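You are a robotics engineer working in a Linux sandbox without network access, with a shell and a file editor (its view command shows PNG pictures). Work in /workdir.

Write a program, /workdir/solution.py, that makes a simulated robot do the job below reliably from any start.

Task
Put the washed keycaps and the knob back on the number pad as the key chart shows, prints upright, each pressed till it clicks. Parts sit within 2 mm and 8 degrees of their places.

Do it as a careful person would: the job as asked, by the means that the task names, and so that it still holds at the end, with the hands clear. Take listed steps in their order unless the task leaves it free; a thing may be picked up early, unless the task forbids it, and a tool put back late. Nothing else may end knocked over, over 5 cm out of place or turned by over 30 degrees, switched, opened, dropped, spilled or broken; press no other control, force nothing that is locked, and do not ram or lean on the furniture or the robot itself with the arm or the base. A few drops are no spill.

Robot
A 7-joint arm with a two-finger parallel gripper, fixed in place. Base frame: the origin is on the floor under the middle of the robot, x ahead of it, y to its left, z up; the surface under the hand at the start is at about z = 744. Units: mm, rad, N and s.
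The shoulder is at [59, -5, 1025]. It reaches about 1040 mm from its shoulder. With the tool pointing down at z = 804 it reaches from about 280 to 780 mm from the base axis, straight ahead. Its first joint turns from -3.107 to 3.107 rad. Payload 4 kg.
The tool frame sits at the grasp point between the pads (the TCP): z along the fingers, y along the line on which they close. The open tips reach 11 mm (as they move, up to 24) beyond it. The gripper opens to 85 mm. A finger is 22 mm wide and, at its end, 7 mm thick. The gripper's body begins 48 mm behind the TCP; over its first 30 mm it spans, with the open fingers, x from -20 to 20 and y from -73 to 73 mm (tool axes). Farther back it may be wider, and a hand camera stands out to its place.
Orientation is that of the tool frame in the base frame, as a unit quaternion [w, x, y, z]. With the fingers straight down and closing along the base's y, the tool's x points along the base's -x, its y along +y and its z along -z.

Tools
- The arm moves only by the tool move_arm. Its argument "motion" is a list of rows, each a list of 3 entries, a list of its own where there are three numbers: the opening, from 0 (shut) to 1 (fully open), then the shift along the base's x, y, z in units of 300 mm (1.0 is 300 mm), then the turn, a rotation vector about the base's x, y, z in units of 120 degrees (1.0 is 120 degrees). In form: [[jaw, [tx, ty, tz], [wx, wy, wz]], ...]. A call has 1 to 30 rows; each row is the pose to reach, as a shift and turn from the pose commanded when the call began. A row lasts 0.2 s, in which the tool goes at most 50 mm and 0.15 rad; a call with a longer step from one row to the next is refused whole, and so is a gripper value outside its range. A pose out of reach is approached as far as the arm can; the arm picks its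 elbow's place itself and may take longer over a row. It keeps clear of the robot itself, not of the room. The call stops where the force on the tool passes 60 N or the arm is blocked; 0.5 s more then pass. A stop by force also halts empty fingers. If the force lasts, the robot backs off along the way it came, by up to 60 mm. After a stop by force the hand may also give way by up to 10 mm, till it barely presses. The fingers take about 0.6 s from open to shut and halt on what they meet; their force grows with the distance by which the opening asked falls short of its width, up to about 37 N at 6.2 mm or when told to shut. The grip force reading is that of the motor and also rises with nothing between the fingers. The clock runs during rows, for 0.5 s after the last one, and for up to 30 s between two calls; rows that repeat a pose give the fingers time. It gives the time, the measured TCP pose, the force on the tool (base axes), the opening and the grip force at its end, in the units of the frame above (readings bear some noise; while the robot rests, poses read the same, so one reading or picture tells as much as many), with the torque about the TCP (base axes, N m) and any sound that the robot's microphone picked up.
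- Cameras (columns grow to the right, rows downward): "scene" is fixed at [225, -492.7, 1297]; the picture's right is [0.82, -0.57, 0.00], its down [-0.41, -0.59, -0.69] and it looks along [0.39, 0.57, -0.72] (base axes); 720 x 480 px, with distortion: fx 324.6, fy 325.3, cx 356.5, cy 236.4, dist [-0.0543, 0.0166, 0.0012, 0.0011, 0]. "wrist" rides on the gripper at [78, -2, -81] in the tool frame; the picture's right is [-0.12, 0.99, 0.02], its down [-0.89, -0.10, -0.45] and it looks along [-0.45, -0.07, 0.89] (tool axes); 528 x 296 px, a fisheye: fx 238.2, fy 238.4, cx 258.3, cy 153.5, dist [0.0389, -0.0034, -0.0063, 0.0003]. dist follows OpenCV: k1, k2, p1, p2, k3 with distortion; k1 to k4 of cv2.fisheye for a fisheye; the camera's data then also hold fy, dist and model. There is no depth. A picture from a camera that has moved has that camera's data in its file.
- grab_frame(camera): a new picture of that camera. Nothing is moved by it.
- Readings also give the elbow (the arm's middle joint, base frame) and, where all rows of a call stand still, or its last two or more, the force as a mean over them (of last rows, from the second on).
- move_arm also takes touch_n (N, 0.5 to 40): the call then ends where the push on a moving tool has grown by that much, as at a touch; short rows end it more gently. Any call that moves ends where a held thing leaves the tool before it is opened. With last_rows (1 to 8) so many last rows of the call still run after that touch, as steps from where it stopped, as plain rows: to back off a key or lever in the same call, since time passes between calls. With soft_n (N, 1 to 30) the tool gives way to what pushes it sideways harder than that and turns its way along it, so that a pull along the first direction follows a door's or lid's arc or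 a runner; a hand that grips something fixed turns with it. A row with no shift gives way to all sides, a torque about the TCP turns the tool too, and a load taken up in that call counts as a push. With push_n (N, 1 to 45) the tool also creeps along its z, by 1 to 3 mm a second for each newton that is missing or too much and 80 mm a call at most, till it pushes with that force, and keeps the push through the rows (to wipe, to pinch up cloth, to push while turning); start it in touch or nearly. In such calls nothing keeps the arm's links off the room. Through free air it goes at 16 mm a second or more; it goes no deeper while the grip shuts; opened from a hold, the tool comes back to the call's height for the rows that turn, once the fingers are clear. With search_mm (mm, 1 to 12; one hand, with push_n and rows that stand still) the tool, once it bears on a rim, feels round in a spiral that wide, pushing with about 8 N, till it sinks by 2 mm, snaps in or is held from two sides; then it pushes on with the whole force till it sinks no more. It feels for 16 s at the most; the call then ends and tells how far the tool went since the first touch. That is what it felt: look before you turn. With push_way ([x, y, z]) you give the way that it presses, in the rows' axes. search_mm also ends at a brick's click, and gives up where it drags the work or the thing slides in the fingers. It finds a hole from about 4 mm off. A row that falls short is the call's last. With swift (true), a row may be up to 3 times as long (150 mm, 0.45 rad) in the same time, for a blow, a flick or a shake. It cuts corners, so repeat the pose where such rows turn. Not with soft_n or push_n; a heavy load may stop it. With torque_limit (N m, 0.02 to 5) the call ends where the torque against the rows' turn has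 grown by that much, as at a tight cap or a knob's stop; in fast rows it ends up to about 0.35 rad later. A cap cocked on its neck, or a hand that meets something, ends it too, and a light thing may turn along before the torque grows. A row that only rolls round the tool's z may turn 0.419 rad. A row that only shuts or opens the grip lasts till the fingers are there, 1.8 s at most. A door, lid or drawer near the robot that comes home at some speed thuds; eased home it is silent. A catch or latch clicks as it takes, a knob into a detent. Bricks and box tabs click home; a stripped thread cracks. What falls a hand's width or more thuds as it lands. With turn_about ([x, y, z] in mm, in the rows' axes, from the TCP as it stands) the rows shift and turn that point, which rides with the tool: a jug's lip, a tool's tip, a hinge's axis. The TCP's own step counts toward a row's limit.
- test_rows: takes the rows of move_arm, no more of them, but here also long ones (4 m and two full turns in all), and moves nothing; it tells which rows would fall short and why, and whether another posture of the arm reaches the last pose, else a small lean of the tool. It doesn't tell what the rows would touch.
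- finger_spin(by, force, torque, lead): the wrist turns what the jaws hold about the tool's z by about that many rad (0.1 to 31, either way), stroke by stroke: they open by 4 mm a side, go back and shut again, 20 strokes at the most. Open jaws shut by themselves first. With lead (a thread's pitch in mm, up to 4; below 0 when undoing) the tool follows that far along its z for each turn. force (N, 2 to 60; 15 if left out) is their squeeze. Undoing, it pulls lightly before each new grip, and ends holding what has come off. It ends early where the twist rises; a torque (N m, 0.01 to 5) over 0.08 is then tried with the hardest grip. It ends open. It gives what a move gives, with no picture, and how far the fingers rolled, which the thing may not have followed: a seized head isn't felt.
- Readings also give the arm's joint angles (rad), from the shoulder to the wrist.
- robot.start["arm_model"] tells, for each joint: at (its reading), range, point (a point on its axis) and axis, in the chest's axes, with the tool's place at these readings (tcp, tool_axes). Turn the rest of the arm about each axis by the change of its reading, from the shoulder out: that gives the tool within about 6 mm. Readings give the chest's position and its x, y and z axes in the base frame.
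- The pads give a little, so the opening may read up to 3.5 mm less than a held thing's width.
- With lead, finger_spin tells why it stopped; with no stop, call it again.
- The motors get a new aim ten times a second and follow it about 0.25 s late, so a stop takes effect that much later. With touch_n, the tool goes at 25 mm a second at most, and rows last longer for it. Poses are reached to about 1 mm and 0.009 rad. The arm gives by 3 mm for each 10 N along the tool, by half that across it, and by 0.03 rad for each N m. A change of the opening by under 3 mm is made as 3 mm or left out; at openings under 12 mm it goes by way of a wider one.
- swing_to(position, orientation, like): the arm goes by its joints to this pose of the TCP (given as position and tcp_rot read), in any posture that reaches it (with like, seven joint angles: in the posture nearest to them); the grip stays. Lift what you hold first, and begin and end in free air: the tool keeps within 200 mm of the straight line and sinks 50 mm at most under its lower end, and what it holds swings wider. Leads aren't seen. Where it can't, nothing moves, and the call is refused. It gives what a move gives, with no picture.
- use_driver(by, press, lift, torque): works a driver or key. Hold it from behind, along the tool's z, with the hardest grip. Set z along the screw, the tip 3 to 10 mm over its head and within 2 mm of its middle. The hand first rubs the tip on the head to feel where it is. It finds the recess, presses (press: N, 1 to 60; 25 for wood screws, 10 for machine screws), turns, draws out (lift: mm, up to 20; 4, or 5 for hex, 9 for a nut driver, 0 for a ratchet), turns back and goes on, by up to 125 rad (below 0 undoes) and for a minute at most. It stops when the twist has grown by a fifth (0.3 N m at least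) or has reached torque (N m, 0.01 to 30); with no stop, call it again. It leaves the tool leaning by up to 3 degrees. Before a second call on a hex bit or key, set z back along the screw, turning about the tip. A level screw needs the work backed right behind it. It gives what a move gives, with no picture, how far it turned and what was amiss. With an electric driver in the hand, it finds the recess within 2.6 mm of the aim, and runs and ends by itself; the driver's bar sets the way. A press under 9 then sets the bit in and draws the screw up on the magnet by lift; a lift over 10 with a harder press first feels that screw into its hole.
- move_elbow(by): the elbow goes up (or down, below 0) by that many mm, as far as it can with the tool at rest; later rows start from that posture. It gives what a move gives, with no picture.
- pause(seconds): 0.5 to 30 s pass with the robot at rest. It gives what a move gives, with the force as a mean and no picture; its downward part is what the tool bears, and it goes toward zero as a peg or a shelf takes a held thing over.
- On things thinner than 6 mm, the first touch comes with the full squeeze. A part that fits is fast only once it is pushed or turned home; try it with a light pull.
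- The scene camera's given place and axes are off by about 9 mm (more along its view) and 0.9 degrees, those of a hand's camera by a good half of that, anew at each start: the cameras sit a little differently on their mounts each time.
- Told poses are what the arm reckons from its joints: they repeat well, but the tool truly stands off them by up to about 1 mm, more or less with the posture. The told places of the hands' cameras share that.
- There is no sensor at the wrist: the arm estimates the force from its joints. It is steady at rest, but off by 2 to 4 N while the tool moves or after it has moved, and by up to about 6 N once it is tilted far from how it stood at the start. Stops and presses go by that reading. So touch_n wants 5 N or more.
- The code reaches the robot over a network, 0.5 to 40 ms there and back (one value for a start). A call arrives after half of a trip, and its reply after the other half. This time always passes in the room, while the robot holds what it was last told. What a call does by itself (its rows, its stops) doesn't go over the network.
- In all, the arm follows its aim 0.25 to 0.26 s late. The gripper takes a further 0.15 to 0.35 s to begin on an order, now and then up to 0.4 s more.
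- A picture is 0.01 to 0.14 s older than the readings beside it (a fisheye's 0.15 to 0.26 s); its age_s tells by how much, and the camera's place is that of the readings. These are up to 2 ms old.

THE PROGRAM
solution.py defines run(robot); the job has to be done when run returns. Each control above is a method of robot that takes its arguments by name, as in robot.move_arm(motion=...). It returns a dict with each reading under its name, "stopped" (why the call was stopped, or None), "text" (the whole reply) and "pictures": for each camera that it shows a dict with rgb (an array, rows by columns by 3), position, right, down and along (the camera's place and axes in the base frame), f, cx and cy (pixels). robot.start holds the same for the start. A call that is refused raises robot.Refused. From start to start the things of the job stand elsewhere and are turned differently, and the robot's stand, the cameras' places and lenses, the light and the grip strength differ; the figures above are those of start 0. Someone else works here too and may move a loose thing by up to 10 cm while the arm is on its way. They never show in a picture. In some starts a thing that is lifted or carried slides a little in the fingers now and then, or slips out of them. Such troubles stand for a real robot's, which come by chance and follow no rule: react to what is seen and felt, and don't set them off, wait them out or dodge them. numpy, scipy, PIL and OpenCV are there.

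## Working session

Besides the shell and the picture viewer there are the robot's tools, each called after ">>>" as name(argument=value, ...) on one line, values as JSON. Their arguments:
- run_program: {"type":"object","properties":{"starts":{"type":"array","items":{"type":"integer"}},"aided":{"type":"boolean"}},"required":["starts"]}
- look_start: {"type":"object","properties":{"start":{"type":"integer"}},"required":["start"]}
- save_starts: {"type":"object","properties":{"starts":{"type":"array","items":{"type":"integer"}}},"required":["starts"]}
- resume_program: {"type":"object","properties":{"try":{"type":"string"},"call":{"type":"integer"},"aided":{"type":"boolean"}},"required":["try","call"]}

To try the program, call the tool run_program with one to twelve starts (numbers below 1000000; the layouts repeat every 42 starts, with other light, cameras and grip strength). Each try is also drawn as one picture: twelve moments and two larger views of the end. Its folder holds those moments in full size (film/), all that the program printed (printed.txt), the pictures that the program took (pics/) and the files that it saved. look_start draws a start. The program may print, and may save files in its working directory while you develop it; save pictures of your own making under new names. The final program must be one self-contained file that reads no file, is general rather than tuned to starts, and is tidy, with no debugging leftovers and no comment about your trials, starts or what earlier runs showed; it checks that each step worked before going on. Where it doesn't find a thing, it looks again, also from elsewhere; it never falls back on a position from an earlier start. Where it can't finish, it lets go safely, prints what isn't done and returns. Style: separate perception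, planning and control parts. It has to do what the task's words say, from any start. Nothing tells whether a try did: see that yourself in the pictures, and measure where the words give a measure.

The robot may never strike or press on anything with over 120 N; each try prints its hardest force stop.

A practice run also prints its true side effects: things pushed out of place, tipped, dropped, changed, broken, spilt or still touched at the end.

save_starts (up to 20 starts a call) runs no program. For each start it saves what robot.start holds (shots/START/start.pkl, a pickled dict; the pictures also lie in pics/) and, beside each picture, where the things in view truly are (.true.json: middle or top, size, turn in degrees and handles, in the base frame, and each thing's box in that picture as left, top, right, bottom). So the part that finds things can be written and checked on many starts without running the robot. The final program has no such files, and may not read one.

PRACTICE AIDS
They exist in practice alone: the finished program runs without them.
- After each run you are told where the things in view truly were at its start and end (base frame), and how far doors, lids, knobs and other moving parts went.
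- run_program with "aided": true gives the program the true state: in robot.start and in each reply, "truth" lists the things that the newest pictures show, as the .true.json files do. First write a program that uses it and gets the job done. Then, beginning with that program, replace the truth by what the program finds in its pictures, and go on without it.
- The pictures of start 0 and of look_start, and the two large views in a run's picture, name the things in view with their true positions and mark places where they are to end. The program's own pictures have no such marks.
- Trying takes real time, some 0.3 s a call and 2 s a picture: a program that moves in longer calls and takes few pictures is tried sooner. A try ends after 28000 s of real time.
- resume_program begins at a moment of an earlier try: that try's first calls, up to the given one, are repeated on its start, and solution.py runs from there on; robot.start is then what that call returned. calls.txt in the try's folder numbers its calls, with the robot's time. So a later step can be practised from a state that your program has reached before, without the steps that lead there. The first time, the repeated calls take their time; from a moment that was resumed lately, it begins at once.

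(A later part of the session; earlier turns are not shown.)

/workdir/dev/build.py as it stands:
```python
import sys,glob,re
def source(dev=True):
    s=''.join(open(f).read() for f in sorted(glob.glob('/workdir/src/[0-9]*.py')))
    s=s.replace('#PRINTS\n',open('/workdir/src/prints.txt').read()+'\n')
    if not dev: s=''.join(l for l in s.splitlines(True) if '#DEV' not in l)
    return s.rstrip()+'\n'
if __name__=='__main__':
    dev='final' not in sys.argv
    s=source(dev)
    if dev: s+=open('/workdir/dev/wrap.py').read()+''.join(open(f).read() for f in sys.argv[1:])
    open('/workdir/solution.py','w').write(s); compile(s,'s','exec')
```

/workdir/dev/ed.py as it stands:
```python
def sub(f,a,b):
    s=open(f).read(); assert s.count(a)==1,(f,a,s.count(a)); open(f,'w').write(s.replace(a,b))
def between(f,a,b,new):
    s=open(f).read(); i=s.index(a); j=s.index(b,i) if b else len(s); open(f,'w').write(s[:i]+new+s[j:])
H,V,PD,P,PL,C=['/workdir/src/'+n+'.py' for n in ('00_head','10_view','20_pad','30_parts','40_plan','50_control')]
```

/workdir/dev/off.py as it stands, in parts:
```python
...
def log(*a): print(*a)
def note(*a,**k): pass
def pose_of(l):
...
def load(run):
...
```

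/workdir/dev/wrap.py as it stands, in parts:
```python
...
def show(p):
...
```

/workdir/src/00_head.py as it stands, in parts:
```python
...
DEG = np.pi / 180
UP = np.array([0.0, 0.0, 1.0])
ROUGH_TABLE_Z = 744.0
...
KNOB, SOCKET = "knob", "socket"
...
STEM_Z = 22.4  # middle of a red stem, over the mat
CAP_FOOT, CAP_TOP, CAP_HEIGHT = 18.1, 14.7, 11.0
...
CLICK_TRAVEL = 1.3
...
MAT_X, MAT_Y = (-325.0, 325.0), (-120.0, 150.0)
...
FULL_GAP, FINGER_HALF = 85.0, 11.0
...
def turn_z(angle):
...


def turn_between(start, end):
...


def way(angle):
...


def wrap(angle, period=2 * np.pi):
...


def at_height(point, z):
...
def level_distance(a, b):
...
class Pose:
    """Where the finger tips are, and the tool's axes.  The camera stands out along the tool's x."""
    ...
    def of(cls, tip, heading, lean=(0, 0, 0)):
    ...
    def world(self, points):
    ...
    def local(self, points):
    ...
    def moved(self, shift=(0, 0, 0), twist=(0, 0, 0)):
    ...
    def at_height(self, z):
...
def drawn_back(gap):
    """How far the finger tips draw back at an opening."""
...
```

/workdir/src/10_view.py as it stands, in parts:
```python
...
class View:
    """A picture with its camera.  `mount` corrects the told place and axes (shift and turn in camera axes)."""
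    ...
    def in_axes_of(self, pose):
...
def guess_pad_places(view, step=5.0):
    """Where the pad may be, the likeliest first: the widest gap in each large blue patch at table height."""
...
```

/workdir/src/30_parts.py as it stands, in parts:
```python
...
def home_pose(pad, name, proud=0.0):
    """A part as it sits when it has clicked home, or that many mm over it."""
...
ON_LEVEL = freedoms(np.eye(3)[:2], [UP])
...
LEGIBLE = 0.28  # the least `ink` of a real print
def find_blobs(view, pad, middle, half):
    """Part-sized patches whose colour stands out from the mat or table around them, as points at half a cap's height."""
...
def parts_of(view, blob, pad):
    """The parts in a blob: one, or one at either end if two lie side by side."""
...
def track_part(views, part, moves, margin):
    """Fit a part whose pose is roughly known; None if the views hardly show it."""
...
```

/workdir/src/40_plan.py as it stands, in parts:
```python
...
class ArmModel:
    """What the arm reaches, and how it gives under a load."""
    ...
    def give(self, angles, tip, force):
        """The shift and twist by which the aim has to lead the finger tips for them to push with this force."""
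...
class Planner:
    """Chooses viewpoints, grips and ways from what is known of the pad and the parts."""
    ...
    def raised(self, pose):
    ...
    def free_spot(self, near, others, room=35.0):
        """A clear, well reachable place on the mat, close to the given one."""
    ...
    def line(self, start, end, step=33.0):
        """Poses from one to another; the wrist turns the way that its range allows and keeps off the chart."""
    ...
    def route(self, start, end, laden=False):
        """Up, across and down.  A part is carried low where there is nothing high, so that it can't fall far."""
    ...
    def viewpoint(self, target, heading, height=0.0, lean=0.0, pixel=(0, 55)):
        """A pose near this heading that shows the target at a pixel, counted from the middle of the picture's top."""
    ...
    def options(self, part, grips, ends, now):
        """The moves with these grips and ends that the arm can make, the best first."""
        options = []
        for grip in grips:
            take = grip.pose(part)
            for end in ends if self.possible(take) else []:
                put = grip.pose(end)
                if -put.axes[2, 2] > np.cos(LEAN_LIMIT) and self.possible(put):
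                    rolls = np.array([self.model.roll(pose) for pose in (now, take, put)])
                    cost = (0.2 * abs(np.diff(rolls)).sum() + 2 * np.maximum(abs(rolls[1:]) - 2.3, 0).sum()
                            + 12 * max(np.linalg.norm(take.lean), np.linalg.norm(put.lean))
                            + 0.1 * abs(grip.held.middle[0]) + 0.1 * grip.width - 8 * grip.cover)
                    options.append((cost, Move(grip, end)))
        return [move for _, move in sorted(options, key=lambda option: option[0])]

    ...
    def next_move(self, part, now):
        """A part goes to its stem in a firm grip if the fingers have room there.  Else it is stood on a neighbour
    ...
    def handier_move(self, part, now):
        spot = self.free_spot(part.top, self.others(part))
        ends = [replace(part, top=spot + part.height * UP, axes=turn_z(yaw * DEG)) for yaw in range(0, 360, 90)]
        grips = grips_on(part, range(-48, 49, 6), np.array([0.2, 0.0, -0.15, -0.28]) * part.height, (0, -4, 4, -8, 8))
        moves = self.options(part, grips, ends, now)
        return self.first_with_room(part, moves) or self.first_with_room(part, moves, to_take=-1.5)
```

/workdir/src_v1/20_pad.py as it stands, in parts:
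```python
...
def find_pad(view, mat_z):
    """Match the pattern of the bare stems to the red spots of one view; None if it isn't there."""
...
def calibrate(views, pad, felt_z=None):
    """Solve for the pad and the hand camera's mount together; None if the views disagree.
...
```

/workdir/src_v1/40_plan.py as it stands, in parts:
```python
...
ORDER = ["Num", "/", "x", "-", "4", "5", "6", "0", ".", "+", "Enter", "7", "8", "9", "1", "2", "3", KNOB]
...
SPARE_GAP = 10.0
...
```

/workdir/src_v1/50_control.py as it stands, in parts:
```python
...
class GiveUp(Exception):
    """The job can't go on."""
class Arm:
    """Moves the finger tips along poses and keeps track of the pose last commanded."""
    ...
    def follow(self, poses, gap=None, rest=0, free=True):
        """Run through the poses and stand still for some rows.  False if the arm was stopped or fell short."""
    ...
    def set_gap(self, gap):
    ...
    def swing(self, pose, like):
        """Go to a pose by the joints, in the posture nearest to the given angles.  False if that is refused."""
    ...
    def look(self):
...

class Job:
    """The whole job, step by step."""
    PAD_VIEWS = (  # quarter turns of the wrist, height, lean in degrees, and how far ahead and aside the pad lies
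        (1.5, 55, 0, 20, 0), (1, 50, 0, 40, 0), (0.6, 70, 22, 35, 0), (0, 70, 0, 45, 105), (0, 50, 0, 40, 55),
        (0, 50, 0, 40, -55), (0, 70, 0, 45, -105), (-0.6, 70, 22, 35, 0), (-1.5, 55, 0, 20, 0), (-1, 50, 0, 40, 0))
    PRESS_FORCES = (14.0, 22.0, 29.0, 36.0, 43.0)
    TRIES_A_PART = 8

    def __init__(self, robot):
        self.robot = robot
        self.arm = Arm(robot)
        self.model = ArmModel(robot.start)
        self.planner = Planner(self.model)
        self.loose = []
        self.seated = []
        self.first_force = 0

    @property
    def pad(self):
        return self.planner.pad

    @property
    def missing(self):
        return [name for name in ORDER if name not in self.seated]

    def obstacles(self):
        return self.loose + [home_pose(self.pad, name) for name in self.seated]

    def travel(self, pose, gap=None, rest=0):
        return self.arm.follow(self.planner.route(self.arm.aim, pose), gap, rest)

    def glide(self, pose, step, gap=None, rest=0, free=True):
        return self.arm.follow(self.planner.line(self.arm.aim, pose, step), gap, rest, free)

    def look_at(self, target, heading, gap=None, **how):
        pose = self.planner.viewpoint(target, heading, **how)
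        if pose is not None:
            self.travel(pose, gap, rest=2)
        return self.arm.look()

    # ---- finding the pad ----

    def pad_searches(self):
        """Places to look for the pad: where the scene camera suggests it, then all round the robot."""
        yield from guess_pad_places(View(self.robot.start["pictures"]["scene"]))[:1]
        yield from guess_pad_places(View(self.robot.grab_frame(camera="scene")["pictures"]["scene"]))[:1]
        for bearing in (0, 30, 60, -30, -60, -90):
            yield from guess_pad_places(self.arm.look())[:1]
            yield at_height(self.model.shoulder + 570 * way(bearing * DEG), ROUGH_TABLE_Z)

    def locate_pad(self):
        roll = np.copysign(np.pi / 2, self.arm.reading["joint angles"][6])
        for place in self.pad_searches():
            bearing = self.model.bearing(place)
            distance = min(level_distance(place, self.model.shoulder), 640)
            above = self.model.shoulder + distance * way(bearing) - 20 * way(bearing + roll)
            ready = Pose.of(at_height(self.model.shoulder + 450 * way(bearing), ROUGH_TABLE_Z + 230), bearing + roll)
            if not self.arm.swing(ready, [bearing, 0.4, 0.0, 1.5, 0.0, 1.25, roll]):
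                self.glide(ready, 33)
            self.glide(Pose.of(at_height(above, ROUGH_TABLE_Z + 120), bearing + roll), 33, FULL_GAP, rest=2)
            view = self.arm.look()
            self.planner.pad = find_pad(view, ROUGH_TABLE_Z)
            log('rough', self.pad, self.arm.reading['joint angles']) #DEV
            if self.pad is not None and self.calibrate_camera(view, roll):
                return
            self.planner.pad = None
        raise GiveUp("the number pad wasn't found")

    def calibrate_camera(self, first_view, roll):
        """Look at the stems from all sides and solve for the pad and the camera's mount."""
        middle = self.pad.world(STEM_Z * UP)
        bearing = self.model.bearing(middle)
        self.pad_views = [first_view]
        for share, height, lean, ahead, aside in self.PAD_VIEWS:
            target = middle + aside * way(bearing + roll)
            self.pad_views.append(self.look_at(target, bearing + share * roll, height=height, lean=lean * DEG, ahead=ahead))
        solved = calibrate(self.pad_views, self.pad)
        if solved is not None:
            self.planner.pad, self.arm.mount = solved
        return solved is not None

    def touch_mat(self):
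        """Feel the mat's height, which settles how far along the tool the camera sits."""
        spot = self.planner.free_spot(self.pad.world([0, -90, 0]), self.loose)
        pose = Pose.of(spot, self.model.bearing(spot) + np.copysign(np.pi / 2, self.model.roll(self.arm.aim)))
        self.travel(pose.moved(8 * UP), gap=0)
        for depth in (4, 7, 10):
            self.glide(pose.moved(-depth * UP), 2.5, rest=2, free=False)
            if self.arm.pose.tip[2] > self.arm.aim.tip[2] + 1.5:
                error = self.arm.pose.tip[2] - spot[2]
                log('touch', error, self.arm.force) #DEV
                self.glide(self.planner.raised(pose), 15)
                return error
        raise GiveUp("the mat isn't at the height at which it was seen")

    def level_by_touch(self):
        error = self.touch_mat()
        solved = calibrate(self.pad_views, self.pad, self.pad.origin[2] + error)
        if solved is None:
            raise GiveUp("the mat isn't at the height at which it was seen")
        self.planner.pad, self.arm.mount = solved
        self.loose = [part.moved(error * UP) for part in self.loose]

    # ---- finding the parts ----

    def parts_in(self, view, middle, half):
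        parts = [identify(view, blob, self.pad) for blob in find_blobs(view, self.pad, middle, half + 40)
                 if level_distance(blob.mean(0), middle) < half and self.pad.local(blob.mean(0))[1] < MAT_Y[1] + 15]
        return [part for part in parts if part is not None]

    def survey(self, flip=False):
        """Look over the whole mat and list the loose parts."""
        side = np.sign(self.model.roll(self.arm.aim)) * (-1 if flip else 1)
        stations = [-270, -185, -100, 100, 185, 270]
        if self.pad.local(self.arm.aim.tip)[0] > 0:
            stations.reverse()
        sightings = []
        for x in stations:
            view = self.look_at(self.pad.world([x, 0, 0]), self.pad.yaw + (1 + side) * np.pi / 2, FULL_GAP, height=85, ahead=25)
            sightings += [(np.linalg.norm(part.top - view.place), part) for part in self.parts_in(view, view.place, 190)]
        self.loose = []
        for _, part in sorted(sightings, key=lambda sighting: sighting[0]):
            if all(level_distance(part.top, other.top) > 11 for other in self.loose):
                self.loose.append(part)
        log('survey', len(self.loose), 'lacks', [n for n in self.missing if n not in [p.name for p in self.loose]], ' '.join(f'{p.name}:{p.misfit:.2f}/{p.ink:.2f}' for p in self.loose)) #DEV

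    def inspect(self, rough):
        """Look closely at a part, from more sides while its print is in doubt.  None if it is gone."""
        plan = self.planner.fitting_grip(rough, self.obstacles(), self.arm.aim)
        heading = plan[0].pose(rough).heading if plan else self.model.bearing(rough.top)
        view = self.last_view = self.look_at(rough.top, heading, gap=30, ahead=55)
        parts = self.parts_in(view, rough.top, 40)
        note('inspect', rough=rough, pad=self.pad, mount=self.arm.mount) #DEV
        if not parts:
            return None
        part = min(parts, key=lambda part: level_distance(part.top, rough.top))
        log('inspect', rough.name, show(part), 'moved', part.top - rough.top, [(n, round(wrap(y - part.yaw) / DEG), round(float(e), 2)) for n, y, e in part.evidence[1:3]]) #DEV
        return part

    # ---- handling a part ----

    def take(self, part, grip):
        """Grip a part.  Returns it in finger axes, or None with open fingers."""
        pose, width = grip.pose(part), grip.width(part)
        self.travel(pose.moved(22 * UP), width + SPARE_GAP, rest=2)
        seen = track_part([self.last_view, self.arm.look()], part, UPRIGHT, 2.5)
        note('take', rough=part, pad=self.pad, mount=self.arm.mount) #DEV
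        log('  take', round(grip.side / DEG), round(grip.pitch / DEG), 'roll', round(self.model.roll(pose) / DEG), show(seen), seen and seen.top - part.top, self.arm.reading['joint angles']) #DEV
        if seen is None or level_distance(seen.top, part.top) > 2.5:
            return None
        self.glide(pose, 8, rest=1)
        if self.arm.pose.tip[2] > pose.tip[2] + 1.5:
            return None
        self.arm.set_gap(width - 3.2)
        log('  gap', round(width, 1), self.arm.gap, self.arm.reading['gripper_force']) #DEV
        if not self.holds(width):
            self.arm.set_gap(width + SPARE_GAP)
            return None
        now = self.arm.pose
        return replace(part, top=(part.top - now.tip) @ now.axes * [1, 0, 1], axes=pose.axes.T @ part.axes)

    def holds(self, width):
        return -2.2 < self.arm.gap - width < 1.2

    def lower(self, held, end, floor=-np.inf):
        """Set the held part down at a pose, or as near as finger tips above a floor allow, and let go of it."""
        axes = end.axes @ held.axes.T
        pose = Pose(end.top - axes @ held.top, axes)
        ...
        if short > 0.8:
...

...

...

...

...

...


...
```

```bash
cd /workdir && export OMP_NUM_THREADS=1 && cat > /tmp/e.py <<'EOF'
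exec(open('/workdir/dev/ed.py').read())
between(C,"class Job:",None,'''class Job:
    """The whole job, step by step."""
    PAD_VIEWS = (  # quarter turns of the wrist, height, lean in degrees, and the pixel at which the pad is to show
        (1.5, 55, 0, (0, 115)), (1, 50, 0, (0, 85)), (0.6, 70, 22, (0, 80)), (0, 70, 0, (145, 85)), (0, 50, 0, (95, 90)),
        (0, 50, 0, (-95, 90)), (0, 70, 0, (-145, 85)), (-0.6, 70, 22, (0, 80)), (-1.5, 55, 0, (0, 115)), (-1, 50, 0, (0, 85)))
    PRESS_FORCES = (14.0, 22.0, 29.0, 36.0, 43.0)
    MOVES_A_PART = 8

    def __init__(self, robot):
        self.robot = robot
        self.arm = Arm(robot)
        self.model = ArmModel(robot.start)
        self.planner = Planner(self.model, View(robot.start["pictures"]["wrist"]).in_axes_of(self.arm.pose))
        self.first_force = 0

    @property
    def pad(self):
        return self.planner.pad

    @property
    def missing(self):
        return [name for name in ORDER if name not in self.planner.seated]

    def travel(self, pose, gap=None, laden=False):
        return self.arm.follow(self.planner.route(self.arm.aim, pose, laden), gap, rest=2)

    def glide(self, pose, step, gap=None, rest=0, free=True):
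        return self.arm.follow(self.planner.line(self.arm.aim, pose, step), gap, rest, free)

    def look_at(self, target, heading, gap=None, **how):
        pose = self.planner.viewpoint(target, heading, **how)
        if pose is not None:
            self.travel(pose, gap)
        return self.arm.look()

    # ---- finding the pad ----

    def pad_searches(self):
        """Places to look for the pad: where the scene camera suggests it, then all round the robot."""
        yield from guess_pad_places(View(self.robot.start["pictures"]["scene"]))[:1]
        yield from guess_pad_places(View(self.robot.grab_frame(camera="scene")["pictures"]["scene"]))[:1]
        for bearing in (0, 30, 60, -30, -60, -90):
            yield from guess_pad_places(self.arm.look())[:1]
            yield at_height(self.model.shoulder + 570 * way(bearing * DEG), ROUGH_TABLE_Z)

    def locate_pad(self):
        roll = np.copysign(np.pi / 2, self.arm.reading["joint angles"][6])
        for place in self.pad_searches():
            bearing = self.model.bearing(place)
            distance = min(level_distance(place, self.model.shoulder), 640)
            above = self.model.shoulder + distance * way(bearing) - 20 * way(bearing + roll)
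            ready = Pose.of(at_height(self.model.shoulder + 450 * way(bearing), ROUGH_TABLE_Z + 230), bearing + roll)
            if not self.arm.swing(ready, [bearing, 0.4, 0.0, 1.5, 0.0, 1.25, roll]):
                self.glide(ready, 33)
            self.glide(Pose.of(at_height(above, ROUGH_TABLE_Z + 120), bearing + roll), 33, FULL_GAP, rest=2)
            view = self.arm.look()
            self.planner.pad = find_pad(view, ROUGH_TABLE_Z)
            log('rough', self.pad, self.arm.reading['joint angles']) #DEV
            if self.pad is not None and self.calibrate_camera(view, roll):
                return
            self.planner.pad = None
        raise GiveUp("the number pad wasn't found")

    def calibrate_camera(self, first_view, roll):
        """Look at the stems from all sides and solve for the pad and the camera's mount."""
        middle = self.pad.world(STEM_Z * UP)
        self.pad_views = [first_view] + [
            self.look_at(middle, self.model.bearing(middle) + share * roll, height=height + 8, lean=lean * DEG, pixel=pixel)
            for share, height, lean, pixel in self.PAD_VIEWS]
        solved = calibrate(self.pad_views, self.pad)
        if solved is not None:
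            self.planner.pad, self.arm.mount = solved
        return solved is not None

    def touch_mat(self):
        """Feel the mat's height, which settles how far along the tool the camera sits."""
        spot = self.planner.free_spot(self.pad.world([0, -90, 0]), self.planner.loose)
        pose = Pose.of(spot, self.model.bearing(spot) + np.copysign(np.pi / 2, self.model.roll(self.arm.aim)))
        self.travel(pose.moved(8 * UP), gap=0)
        for depth in (4, 7, 10):
            self.glide(pose.moved(-depth * UP), 2.5, rest=2, free=False)
            if self.arm.pose.tip[2] > self.arm.aim.tip[2] + 1.5:
                error = self.arm.pose.tip[2] + drawn_back(0) - spot[2]
                log('touch', error, self.arm.force) #DEV
                self.glide(self.planner.raised(pose), 15)
                return error
        raise GiveUp("the mat isn't at the height at which it was seen")

    def level_by_touch(self):
        error = self.touch_mat()
        solved = calibrate(self.pad_views, self.pad, self.pad.origin[2] + error)
        if solved is None:
            raise GiveUp("the mat isn't at the height at which it was seen")
        self.planner.pad, self.arm.mount = solved
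        self.planner.loose = [part.moved(error * UP) for part in self.planner.loose]

    # ---- finding the parts ----

    def forget(self, part):
        self.planner.loose = [other for other in self.planner.loose if np.linalg.norm(other.middle - part.middle) > 9]

    def remember(self, part):
        self.forget(part)
        self.planner.loose.insert(0, part)

    def parts_in(self, view, middle, radius):
        blobs = find_blobs(view, self.pad, middle, radius + 40)
        return [part for blob in blobs if level_distance(blob.mean(0), middle) < radius
                and self.pad.local(blob.mean(0))[1] < MAT_Y[1] + 15 for part in parts_of(view, blob, self.pad)]

    def along_mat(self, flip=False):
        """The heading along the mat that is nearer to the hand's, or the other one."""
        side = np.copysign(1, self.model.roll(self.arm.aim)) * (-1 if flip else 1)
        return self.pad.yaw + (1 + side) * np.pi / 2

    def survey(self, flip=False):
        """Look over the whole mat and list the loose parts."""
        heading = self.along_mat(flip)
        stations = np.array([270, 185, 100, -100, -185, -270]) * np.copysign(1, self.pad.local(self.arm.aim.tip)[0])
        sightings = []
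        for x in stations:
            view = self.look_at(self.pad.world([x, 0, 0]), heading, FULL_GAP, height=85, pixel=(0, 88))
            sightings += [(np.linalg.norm(part.top - view.place), part) for part in self.parts_in(view, view.place, 190)]
            note('survey', rough=None, pad=self.pad, mount=self.arm.mount) #DEV
        self.planner.loose = []
        for _, part in sorted(sightings, key=lambda sighting: -sighting[0]):
            self.remember(part)
        log('survey', len(self.planner.loose), 'lacks', [n for n in self.missing if n not in [p.name for p in self.planner.loose]]) #DEV

    def look_over_pad(self):
        return self.look_at(self.pad.world([0, 10, STEM_Z]), self.along_mat(), gap=0, height=72, pixel=(0, 82))

    def inspect(self, rough):
        """Look closely at a part, again and again while its print is in doubt.  None if it is gone."""
        move = self.planner.next_move(rough, self.arm.aim)
        heading = move.grip.pose(rough).heading if move else self.model.bearing(rough.top)
        self.forget(rough)
        sightings = []
        for pixel in ((0, 55), (-60, 75), (60, 75)):
            view = self.look_at(rough.top, heading, gap=30, height=rough.top[2] - self.pad.origin[2] + 15, pixel=pixel)
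            note('inspect', rough=rough, pad=self.pad, mount=self.arm.mount) #DEV
            if self.pad.local(rough.middle)[2] < CAP_HEIGHT:
                seen = self.parts_in(view, rough.top, 45)
            else:
                seen = [part for part in [track_part([view], rough, ON_LEVEL, 1.5)] if part and part.ink > LEGIBLE / 2]
            for part in seen:
                self.remember(part)
            sightings += [part for part in seen if level_distance(part.top, rough.top) < 8]
            if any(part.lead > 0.2 and part.misfit < 0.3 for part in sightings):
                break
        if not sightings:
            log('gone', rough.name) #DEV
            for part in self.parts_in(view, rough.top, 130):
                self.remember(part)
            return None
        part = max(sightings, key=lambda part: min(part.lead, 0.3) - part.misfit / 4)
        log('inspect', rough.name, show(part), 'moved', part.top - rough.top, round(wrap(part.yaw - rough.yaw) / DEG), 'lead', [round(p.lead, 2) for p in sightings]) #DEV
        self.remember(part)
        return part

    def find(self, name):
        """Look for a part where it was last seen, then everywhere.  None if it isn't found."""
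        for searches_left in (2, 1, 0):
            for _ in range(3):
                rough = next((part for part in self.planner.loose if part.name == name), None)
                part = rough and self.inspect(rough)
                if part and part.name == name:
                    return part
            if searches_left:
                self.survey(flip=searches_left == 1)
        return None

    # ---- handling a part ----

    def holds(self, grip):
        return -3.0 < self.arm.gap - grip.width < 2.5

    def take(self, part, grip):
        """Grip a part.  Returns the grip as it came about, or None with open fingers."""
        pose = grip.pose(part)
        if not self.travel(pose.moved(22 * UP), grip.width + SPARE_GAP):
            return None
        seen = track_part([self.arm.look()], part, ON_LEVEL, 2.0)
        note('take', rough=part, pad=self.pad, mount=self.arm.mount) #DEV
        log('  take', grip.held.top, 'lean', round(np.linalg.norm(pose.lean) / DEG), 'roll', round(self.model.roll(pose) / DEG), show(seen), seen and seen.top - part.top) #DEV
        if seen is not None and (level_distance(seen.top, part.top) > 3 or seen.misfit > 0.7):
            return None
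        if self.glide(pose, 8, rest=1) and self.arm.pose.tip[2] < pose.tip[2] + 1.5:
            self.arm.set_gap(grip.width - 4)
            log('  gap', round(grip.width, 1), self.arm.gap, self.arm.reading['gripper_force']) #DEV
            if self.holds(grip):
                return replace(grip, held=replace(grip.held, top=self.arm.pose.local(part.top) * [1, 0, 1]))
            self.arm.set_gap(grip.width + SPARE_GAP)
        log('NOGRIP', part.name, self.arm.pose.tip - pose.tip) #DEV
        return None

    def lower(self, pose):
        """Lower the held part to about this pose of the hand, till it bears.  Returns how far over the pose that is."""
        for depth in (1.0, 3.0, 5.0):
            self.glide(pose.moved(-depth * UP), 2.5, rest=2, free=False)
            over = self.arm.pose.tip[2] - pose.tip[2]
            if over + depth > 0.45:
                break
        log('  lower', depth, self.arm.pose.tip - pose.tip, self.arm.force, self.arm.gap) #DEV
        return over

    def let_go(self):
        """Take the load off a part that bears, open the fingers and draw them up."""
        eased = self.arm.aim.at_height(self.arm.pose.tip[2] - 0.3)
        if eased.tip[2] > self.arm.aim.tip[2] + 0.5:
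            self.glide(eased, 2.5, free=False)
        self.arm.set_gap(self.arm.gap + RELEASE_GAP)
        self.glide(eased.moved(14 * UP), 6)

    def onto_stem(self, grip, end):
        """Lower a part onto its stem, feeling about if it bears on the stem's top.  False if it doesn't go on."""
        pose = grip.pose(end)
        proud = end.top[2] - home_pose(self.pad, end.name, CLICK_TRAVEL).top[2]
        for offset in ((0, 0, 0), (1.2, 0, 0), (-1.2, 0, 0), (0, 1.0, 0), (0, -1.0, 0)):
            trial = pose.moved(pose.axes @ offset)
            if any(offset):
                self.arm.follow([place.at_height(self.arm.pose.tip[2] + 2.5) for place in (self.arm.aim, trial, trial)], free=False)
            over = self.lower(trial) + proud
            if over < 1.9 or over > 6:
                return -2.5 < over < 1.9
        return False

    def carry(self, grip, end):
        """Take the held part to a little over a pose.  False if it was lost on the way."""
        if not self.travel(grip.pose(end).moved((13 if end.name == KNOB else 8) * UP), laden=True) and self.holds(grip):
            raise GiveUp("the arm was stopped on its way")
        self.arm.look(); now = self.arm.pose #DEV
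        note('held', rough=replace(end, top=now.world(grip.held.top), axes=now.axes @ grip.held.axes), pad=self.pad, mount=self.arm.mount, seated=list(self.planner.seated)) #DEV
        if not self.holds(grip):
            log('LOST', end.name, self.arm.gap, self.pad.local(self.arm.pose.tip)) #DEV
            self.glide(self.arm.aim.at_height(self.pad.origin[2] + 72), 15)
            self.look_over_pad(); note('lost', rough=end, pad=self.pad, mount=self.arm.mount) #DEV
            return False
        return True

    def transfer(self, part, move):
        """Make a move.  True if the part is on its stem then."""
        grip = self.take(part, move.grip)
        if grip is None:
            return False
        self.forget(part)
        if not self.carry(grip, move.end):
            return False
        end = move.end
        if move.seats:
            if self.onto_stem(grip, end):
                self.let_go()
                return True
            log('BACK', part.name) #DEV
            end = part
            if not self.carry(grip, end):
                return False
        self.lower(grip.pose(end))
        self.let_go()
        self.remember(end)
        return False

    def sits_right(self, name):
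        """Look whether a part sits on its seat."""
        seat = home_pose(self.pad, name, CLICK_TRAVEL)
        view = self.look_over_pad()
        seen = track_part([view], seat, ON_LEVEL, 1.0)
        note('set', rough=seat, pad=self.pad, mount=self.arm.mount, seated=list(self.planner.seated)) #DEV
        log('  set', show(seen), (seen.top - seat.top)[:2], round(wrap(seen.yaw - seat.yaw) / DEG, 1)) #DEV
        return (seen is not None and level_distance(seen.top, seat.top) < 2
                and (name == KNOB or abs(wrap(seen.yaw - seat.yaw)) < 8 * DEG))

    def press(self, name, clicks):
        """Push straight down on a part with the shut fingers, harder step by step, till it has clicked."""
        touch = Pose(home_pose(self.pad, name, CLICK_TRAVEL).top, self.arm.aim.axes)
        self.travel(touch.moved(6 * UP), gap=0)
        self.glide(touch.moved(-1.5 * UP), 3, rest=2, free=False)
        over, angles = self.arm.pose.tip[2] + drawn_back(0) - touch.tip[2], self.arm.reading["joint angles"]
        step = -1 #DEV
        for step in range(self.first_force, len(self.PRESS_FORCES) if over < 1.2 else 0):
            lead = self.model.give(angles, touch.tip, -self.PRESS_FORCES[step] * UP)
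            self.glide(touch.moved((over - 1) * UP).moved(*lead), 5, rest=2, free=False)
            if self.arm.clicks > clicks:
                self.first_force = max(step - 1, 0)
                break
        force = self.arm.force #DEV
        self.glide(touch.moved(-2.5 * UP), 8, rest=1, free=False)
        after = self.arm.pose.tip[2] + drawn_back(0) - touch.tip[2]
        log('  press' if self.arm.clicks > clicks else 'NOCLICK', name, round(over, 1), self.PRESS_FORCES[step], force, 'after', after.round(1)) #DEV
        self.glide(touch.moved(6 * UP), 8)
        return self.arm.clicks > clicks and after < 0.3

    def install(self, name):
        for _ in range(self.MOVES_A_PART):
            part = self.find(name)
            move = part and self.planner.next_move(part, self.arm.aim)
            if move is None:
                log('NOMOVE' if part else 'NOTFOUND', name) #DEV
                return
            clicks = self.arm.clicks
            if self.transfer(part, move):
                if self.sits_right(name) and self.press(name, clicks):
                    self.planner.seated.append(name)
                    return
                log('MISSET', name); return #DEV

    def work(self):
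        self.locate_pad()
        self.survey()
        self.level_by_touch()
        for name in ORDER:
            self.install(name)
        self.look_over_pad()
        note('final', rough=None, pad=self.pad, mount=self.arm.mount, seated=list(self.planner.seated)) #DEV


def run(robot):
    job = Job(robot)
    job.work()
    print("Not done:", job.missing)
''')
EOF
python3 /tmp/e.py
cat > dev/t15.py <<'EOF'
# offline planning dry run on the parts of earlier runs
exec(open('/workdir/dev/off.py').read())
for run in sys.argv[1:]:
  pics,notes=load(run); pad=notes[-1][2]['pad']
  start=pickle.load(open(f"/workdir/shots/{run.split(':')[1]}/start.pkl",'rb'))
  pl=Planner(ArmModel(start),View(start['pictures']['wrist']).in_axes_of(pose_of(start))); pl.pad=pad
  known={}
  for t,i,n in notes:
    if t=='inspect': known.setdefault(n['rough'].name,n['rough'])
  pl.loose=list(known.values()); now=pose_of(pics[16][1]); out=[]; t0=time.time()
  for name in ORDER:
    s=name+':'
    for k in range(5):
        part=next((p for p in pl.loose if p.name==name),None)
        if part is None: s+='?'; break
        m=pl.next_move(part,now)
        if m is None: s+='NONE'; break
        a,b=m.grip.pose(part),m.grip.pose(m.end)
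        r=[a]+pl.route(a,b.moved(8*UP),True); st=max(np.linalg.norm(p.tcp-q.tcp) for p,q in zip(r,r[1:])); an=max(np.linalg.norm(turn_between(p.axes,q.axes)) for p,q in zip(r,r[1:]))
        assert st<50 and an<0.15,(st,an)
        assert pl.viewpoint(part.top,a.heading) is not None
        s+=f"{'S' if m.seats else 'P' if m.end.top[2]>pad.origin[2]+20 else 'M'}({-m.grip.held.top[2]:.1f},{m.grip.held.middle[0]:.0f},w{m.grip.width:.0f},{np.linalg.norm(a.lean)/DEG:.0f})"
        pl.loose=[p for p in pl.loose if p is not part]; now=b
        if m.seats: break
        pl.loose.append(m.end)
    pl.seated.append(name); out.append(s)
  print(run,round(time.time()-t0),' '.join(out))
EOF
python3 dev/t15.py 10:0 10:1 11:2 11:3 11:8 11:26
```

```text
10:0 2 -:S(6.3,0,w16,0) +:S(6.3,-3,w16,0) Enter:S(6.3,0,w16,0) x:S(6.3,3,w16,0) /:M(5.0,0,w16,18)S(6.3,0,w16,0) Num:S(6.3,0,w16,0) 6:S(6.3,-3,w16,0) 5:S(6.3,0,w16,4) 4:S(6.3,0,w16,0) .:S(6.3,3,w16,0) 0:S(6.3,0,w16,0) 7:P(7.4,0,w16,0)S(2.4,0,w15,0) 8:P(7.4,0,w16,0)S(2.4,0,w15,0) 9:P(7.4,0,w16,0)S(2.4,0,w15,0) 1:P(7.4,0,w16,0)S(2.4,0,w15,0) 2:P(7.4,0,w16,0)S(2.4,0,w15,0) 3:P(7.3,-3,w17,12)S(2.4,0,w15,0) knob:S(8.8,0,w19,0)
10:1 2 -:S(6.5,0,w16,0) +:S(6.5,0,w16,0) Enter:S(6.5,0,w16,0) x:S(6.5,-3,w16,0) /:S(6.5,0,w16,0) Num:S(6.5,0,w16,0) 6:S(6.5,-3,w16,0) 5:S(6.5,0,w16,0) 4:S(6.5,0,w16,0) .:M(7.5,-4,w17,12)S(6.5,3,w16,0) 0:S(6.5,0,w16,0) 7:P(7.6,0,w17,0)S(2.4,0,w15,0) 8:P(7.6,0,w17,0)S(2.4,0,w15,0) 9:P(7.6,0,w17,0)S(2.4,0,w15,0) 1:P(7.6,0,w17,0)S(2.4,0,w15,0) 2:P(7.6,0,w17,0)S(2.4,0,w15,0) 3:P(7.6,3,w17,4)S(2.4,0,w15,0) knob:S(8.9,0,w20,12)
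11:2 2 -:S(6.5,0,w16,0) +:S(6.5,0,w16,0) Enter:S(6.5,0,w16,0) x:S(6.5,3,w16,0) /:S(6.5,0,w16,0) Num:S(5.3,3,w16,8) 6:S(6.5,3,w16,0) 5:S(5.3,0,w16,8) 4:S(6.5,0,w16,0) .:S(6.5,-3,w16,0) 0:S(6.5,0,w16,0) 7:P(7.5,0,w16,0)S(2.4,0,w15,0) 8:P(7.5,0,w16,0)S(2.4,0,w15,0) 9:P(7.5,0,w16,0)S(2.4,0,w15,0) 1:P(7.5,0,w16,0)S(2.4,0,w15,0) 2:P(7.5,0,w16,0)S(2.4,0,w15,0) 3:P(7.5,0,w16,0)S(2.4,0,w15,0) knob:S(9.0,0,w19,4)
11:3 2 -:S(6.7,0,w17,0) +:S(6.7,0,w17,0) Enter:S(6.7,0,w17,0) x:S(6.7,3,w17,0) /:S(6.7,0,w17,0) Num:M(7.7,-4,w17,12)S(6.7,0,w17,0) 6:S(6.7,-3,w17,0) 5:S(6.7,0,w17,0) 4:S(6.7,0,w17,0) .:S(6.7,3,w17,0) 0:S(5.5,-3,w17,12) 7:P(7.8,0,w17,0)S(2.4,0,w15,0) 8:P(7.8,0,w17,0)S(2.4,0,w15,0) 9:P(7.8,0,w17,0)S(2.4,0,w15,0) 1:P(7.8,0,w17,0)S(2.4,0,w15,0) 2:P(7.7,-3,w17,12)S(2.4,0,w15,0) 3:P(7.8,0,w17,0)S(2.4,0,w15,0) knob:S(9.3,0,w20,0)
11:8 8 -:S(6.2,0,w16,0) +:M(7.3,0,w16,0)M(7.3,0,w16,0)M(7.3,0,w16,0)M(7.3,0,w16,0)M(7.3,0,w16,0) Enter:S(6.2,0,w16,0) x:M(7.3,4,w16,6)S(6.2,3,w16,0) /:S(6.2,0,w16,0) Num:S(6.2,0,w16,0) 6:S(6.2,3,w16,0) 5:S(6.2,0,w16,0) 4:S(6.2,0,w16,0) .:S(6.2,-3,w16,0) 0:S(6.2,0,w16,0) 7:P(7.3,0,w16,0)S(2.4,0,w15,0) 8:P(7.2,0,w16,8)S(2.4,0,w15,0) 9:P(7.3,0,w16,0)S(2.4,0,w15,0) 1:P(7.3,0,w16,4)S(2.4,0,w15,0) 2:P(7.3,0,w16,0)S(2.4,0,w15,0) 3:P(7.3,0,w16,0)S(2.4,0,w15,0) knob:S(8.6,0,w19,8)
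11:26 2 -:S(6.5,0,w16,0) +:S(6.5,0,w16,0) Enter:S(6.5,0,w16,0) x:S(6.5,3,w16,0) /:S(6.5,0,w16,0) Num:S(6.5,0,w16,0) 6:S(6.5,-3,w16,0) 5:S(6.5,0,w16,0) 4:S(5.4,0,w16,8) .:S(6.5,-3,w16,0) 0:S(6.5,0,w16,0) 7:P(7.6,0,w17,0)S(2.4,0,w15,0) 8:P(7.6,0,w17,0)S(2.4,0,w15,0) 9:P(7.6,0,w17,0)S(2.4,0,w15,0) 1:P(7.6,0,w17,0)S(2.4,0,w15,0) 2:P(7.6,0,w17,0)S(2.4,0,w15,0) 3:P(7.6,0,w17,0)S(2.4,0,w15,0) knob:S(9.0,0,w19,0)
```

```bash
cd /workdir && export OMP_NUM_THREADS=1 && python3 - <<'EOF'
exec(open('/workdir/dev/ed.py').read())
sub(PL,"axes=turn_z(yaw * DEG)) for yaw in range(0, 360, 90)]","axes=turn_z(self.pad.yaw + yaw * DEG)) for yaw in (0, -90, 90)]")
sub(PL,"0.1 * abs(grip.held.middle[0])","0.25 * abs(grip.held.middle[0])")
EOF
python3 dev/t15.py 11:8 11:4 11:5 11:16 11:18 && python3 dev/build.py
```

```text
11:8 3 -:S(6.2,0,w16,0) +:M(7.3,0,w16,0)S(6.2,0,w16,0) Enter:S(6.2,0,w16,0) x:M(7.3,4,w16,6)S(6.2,3,w16,0) /:S(6.2,0,w16,0) Num:S(6.2,0,w16,0) 6:S(6.2,3,w16,0) 5:S(6.2,0,w16,0) 4:S(6.2,0,w16,0) .:S(6.2,-3,w16,0) 0:S(6.2,0,w16,0) 7:P(7.3,0,w16,0)S(2.4,0,w15,0) 8:P(7.2,0,w16,8)S(2.4,0,w15,0) 9:P(7.3,0,w16,0)S(2.4,0,w15,0) 1:P(7.3,0,w16,4)S(2.4,0,w15,0) 2:P(7.3,0,w16,0)S(2.4,0,w15,0) 3:P(7.3,0,w16,0)S(2.4,0,w15,0) knob:S(8.6,0,w19,8)
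11:4 2 -:S(6.4,0,w16,0) +:S(6.4,0,w16,0) Enter:S(6.4,0,w16,0) x:S(6.4,3,w16,0) /:S(6.4,0,w16,0) Num:S(6.4,0,w16,0) 6:S(6.4,-3,w16,0) 5:S(5.3,0,w16,8) 4:S(6.4,0,w16,0) .:S(6.4,3,w16,0) 0:S(6.4,0,w16,0) 7:P(7.5,0,w16,0)S(2.4,0,w15,0) 8:P(7.5,0,w16,0)S(2.4,0,w15,0) 9:P(7.5,0,w16,0)S(2.4,0,w15,0) 1:P(7.5,0,w17,4)S(2.4,0,w15,0) 2:P(7.5,0,w16,0)S(2.4,0,w15,0) 3:P(7.5,0,w16,0)S(2.4,0,w15,0) knob:S(8.9,0,w19,4)
11:5 3 -:S(6.4,0,w16,0) +:M(7.4,0,w16,0)S(6.4,0,w16,0) Enter:S(6.4,0,w16,0) x:S(6.4,-3,w16,0) /:S(5.3,0,w16,8) Num:S(6.4,0,w16,0) 6:S(6.4,3,w16,0) 5:S(6.4,0,w16,0) 4:S(5.3,0,w16,8) .:S(6.4,3,w16,0) 0:S(6.4,0,w16,0) 7:P(7.4,0,w16,0)S(2.4,0,w15,0) 8:P(7.4,0,w16,0)S(2.4,0,w15,0) 9:P(7.4,0,w16,0)S(2.4,0,w15,0) 1:P(7.4,0,w16,0)S(2.4,0,w15,0) 2:P(7.4,0,w16,0)S(2.4,0,w15,0) 3:P(7.4,0,w16,0)S(2.4,0,w15,0) knob:S(8.9,0,w19,0)
11:16 2 -:S(6.2,0,w16,0) +:S(6.2,0,w16,0) Enter:S(6.2,0,w16,0) x:S(6.2,-3,w16,0) /:S(6.2,0,w16,0) Num:S(6.2,0,w16,0) 6:S(6.2,3,w16,0) 5:S(6.2,0,w16,0) 4:S(6.2,0,w16,0) .:S(6.2,3,w16,0) 0:S(6.2,0,w16,0) 7:P(7.3,0,w16,0)S(2.4,0,w15,0) 8:P(7.3,0,w16,0)S(2.4,0,w15,0) 9:P(7.3,0,w16,0)S(2.4,0,w15,0) 1:P(7.3,0,w16,0)S(2.4,0,w15,0) 2:P(7.3,0,w16,0)S(2.4,0,w15,0) 3:P(7.3,0,w16,0)S(2.4,0,w15,0) knob:S(8.7,0,w19,0)
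11:18 3 -:S(6.4,0,w16,0) +:S(6.4,0,w16,0) Enter:M(7.5,4,w17,6)S(6.4,0,w16,0) x:S(6.4,-3,w16,0) /:S(6.4,0,w16,0) Num:S(6.4,0,w16,0) 6:S(6.4,3,w16,0) 5:S(6.4,0,w16,0) 4:S(6.4,0,w16,0) .:S(6.4,-3,w16,0) 0:S(6.4,0,w16,0) 7:P(7.5,0,w16,0)S(2.4,0,w15,0) 8:P(7.5,0,w16,0)S(2.4,0,w15,0) 9:P(7.5,0,w16,0)S(2.4,0,w15,0) 1:P(7.5,0,w16,0)S(2.4,0,w15,0) 2:P(7.5,0,w16,0)S(2.4,0,w15,0) 3:P(7.5,0,w16,0)S(2.4,0,w15,0) knob:S(9.0,0,w19,0)
```

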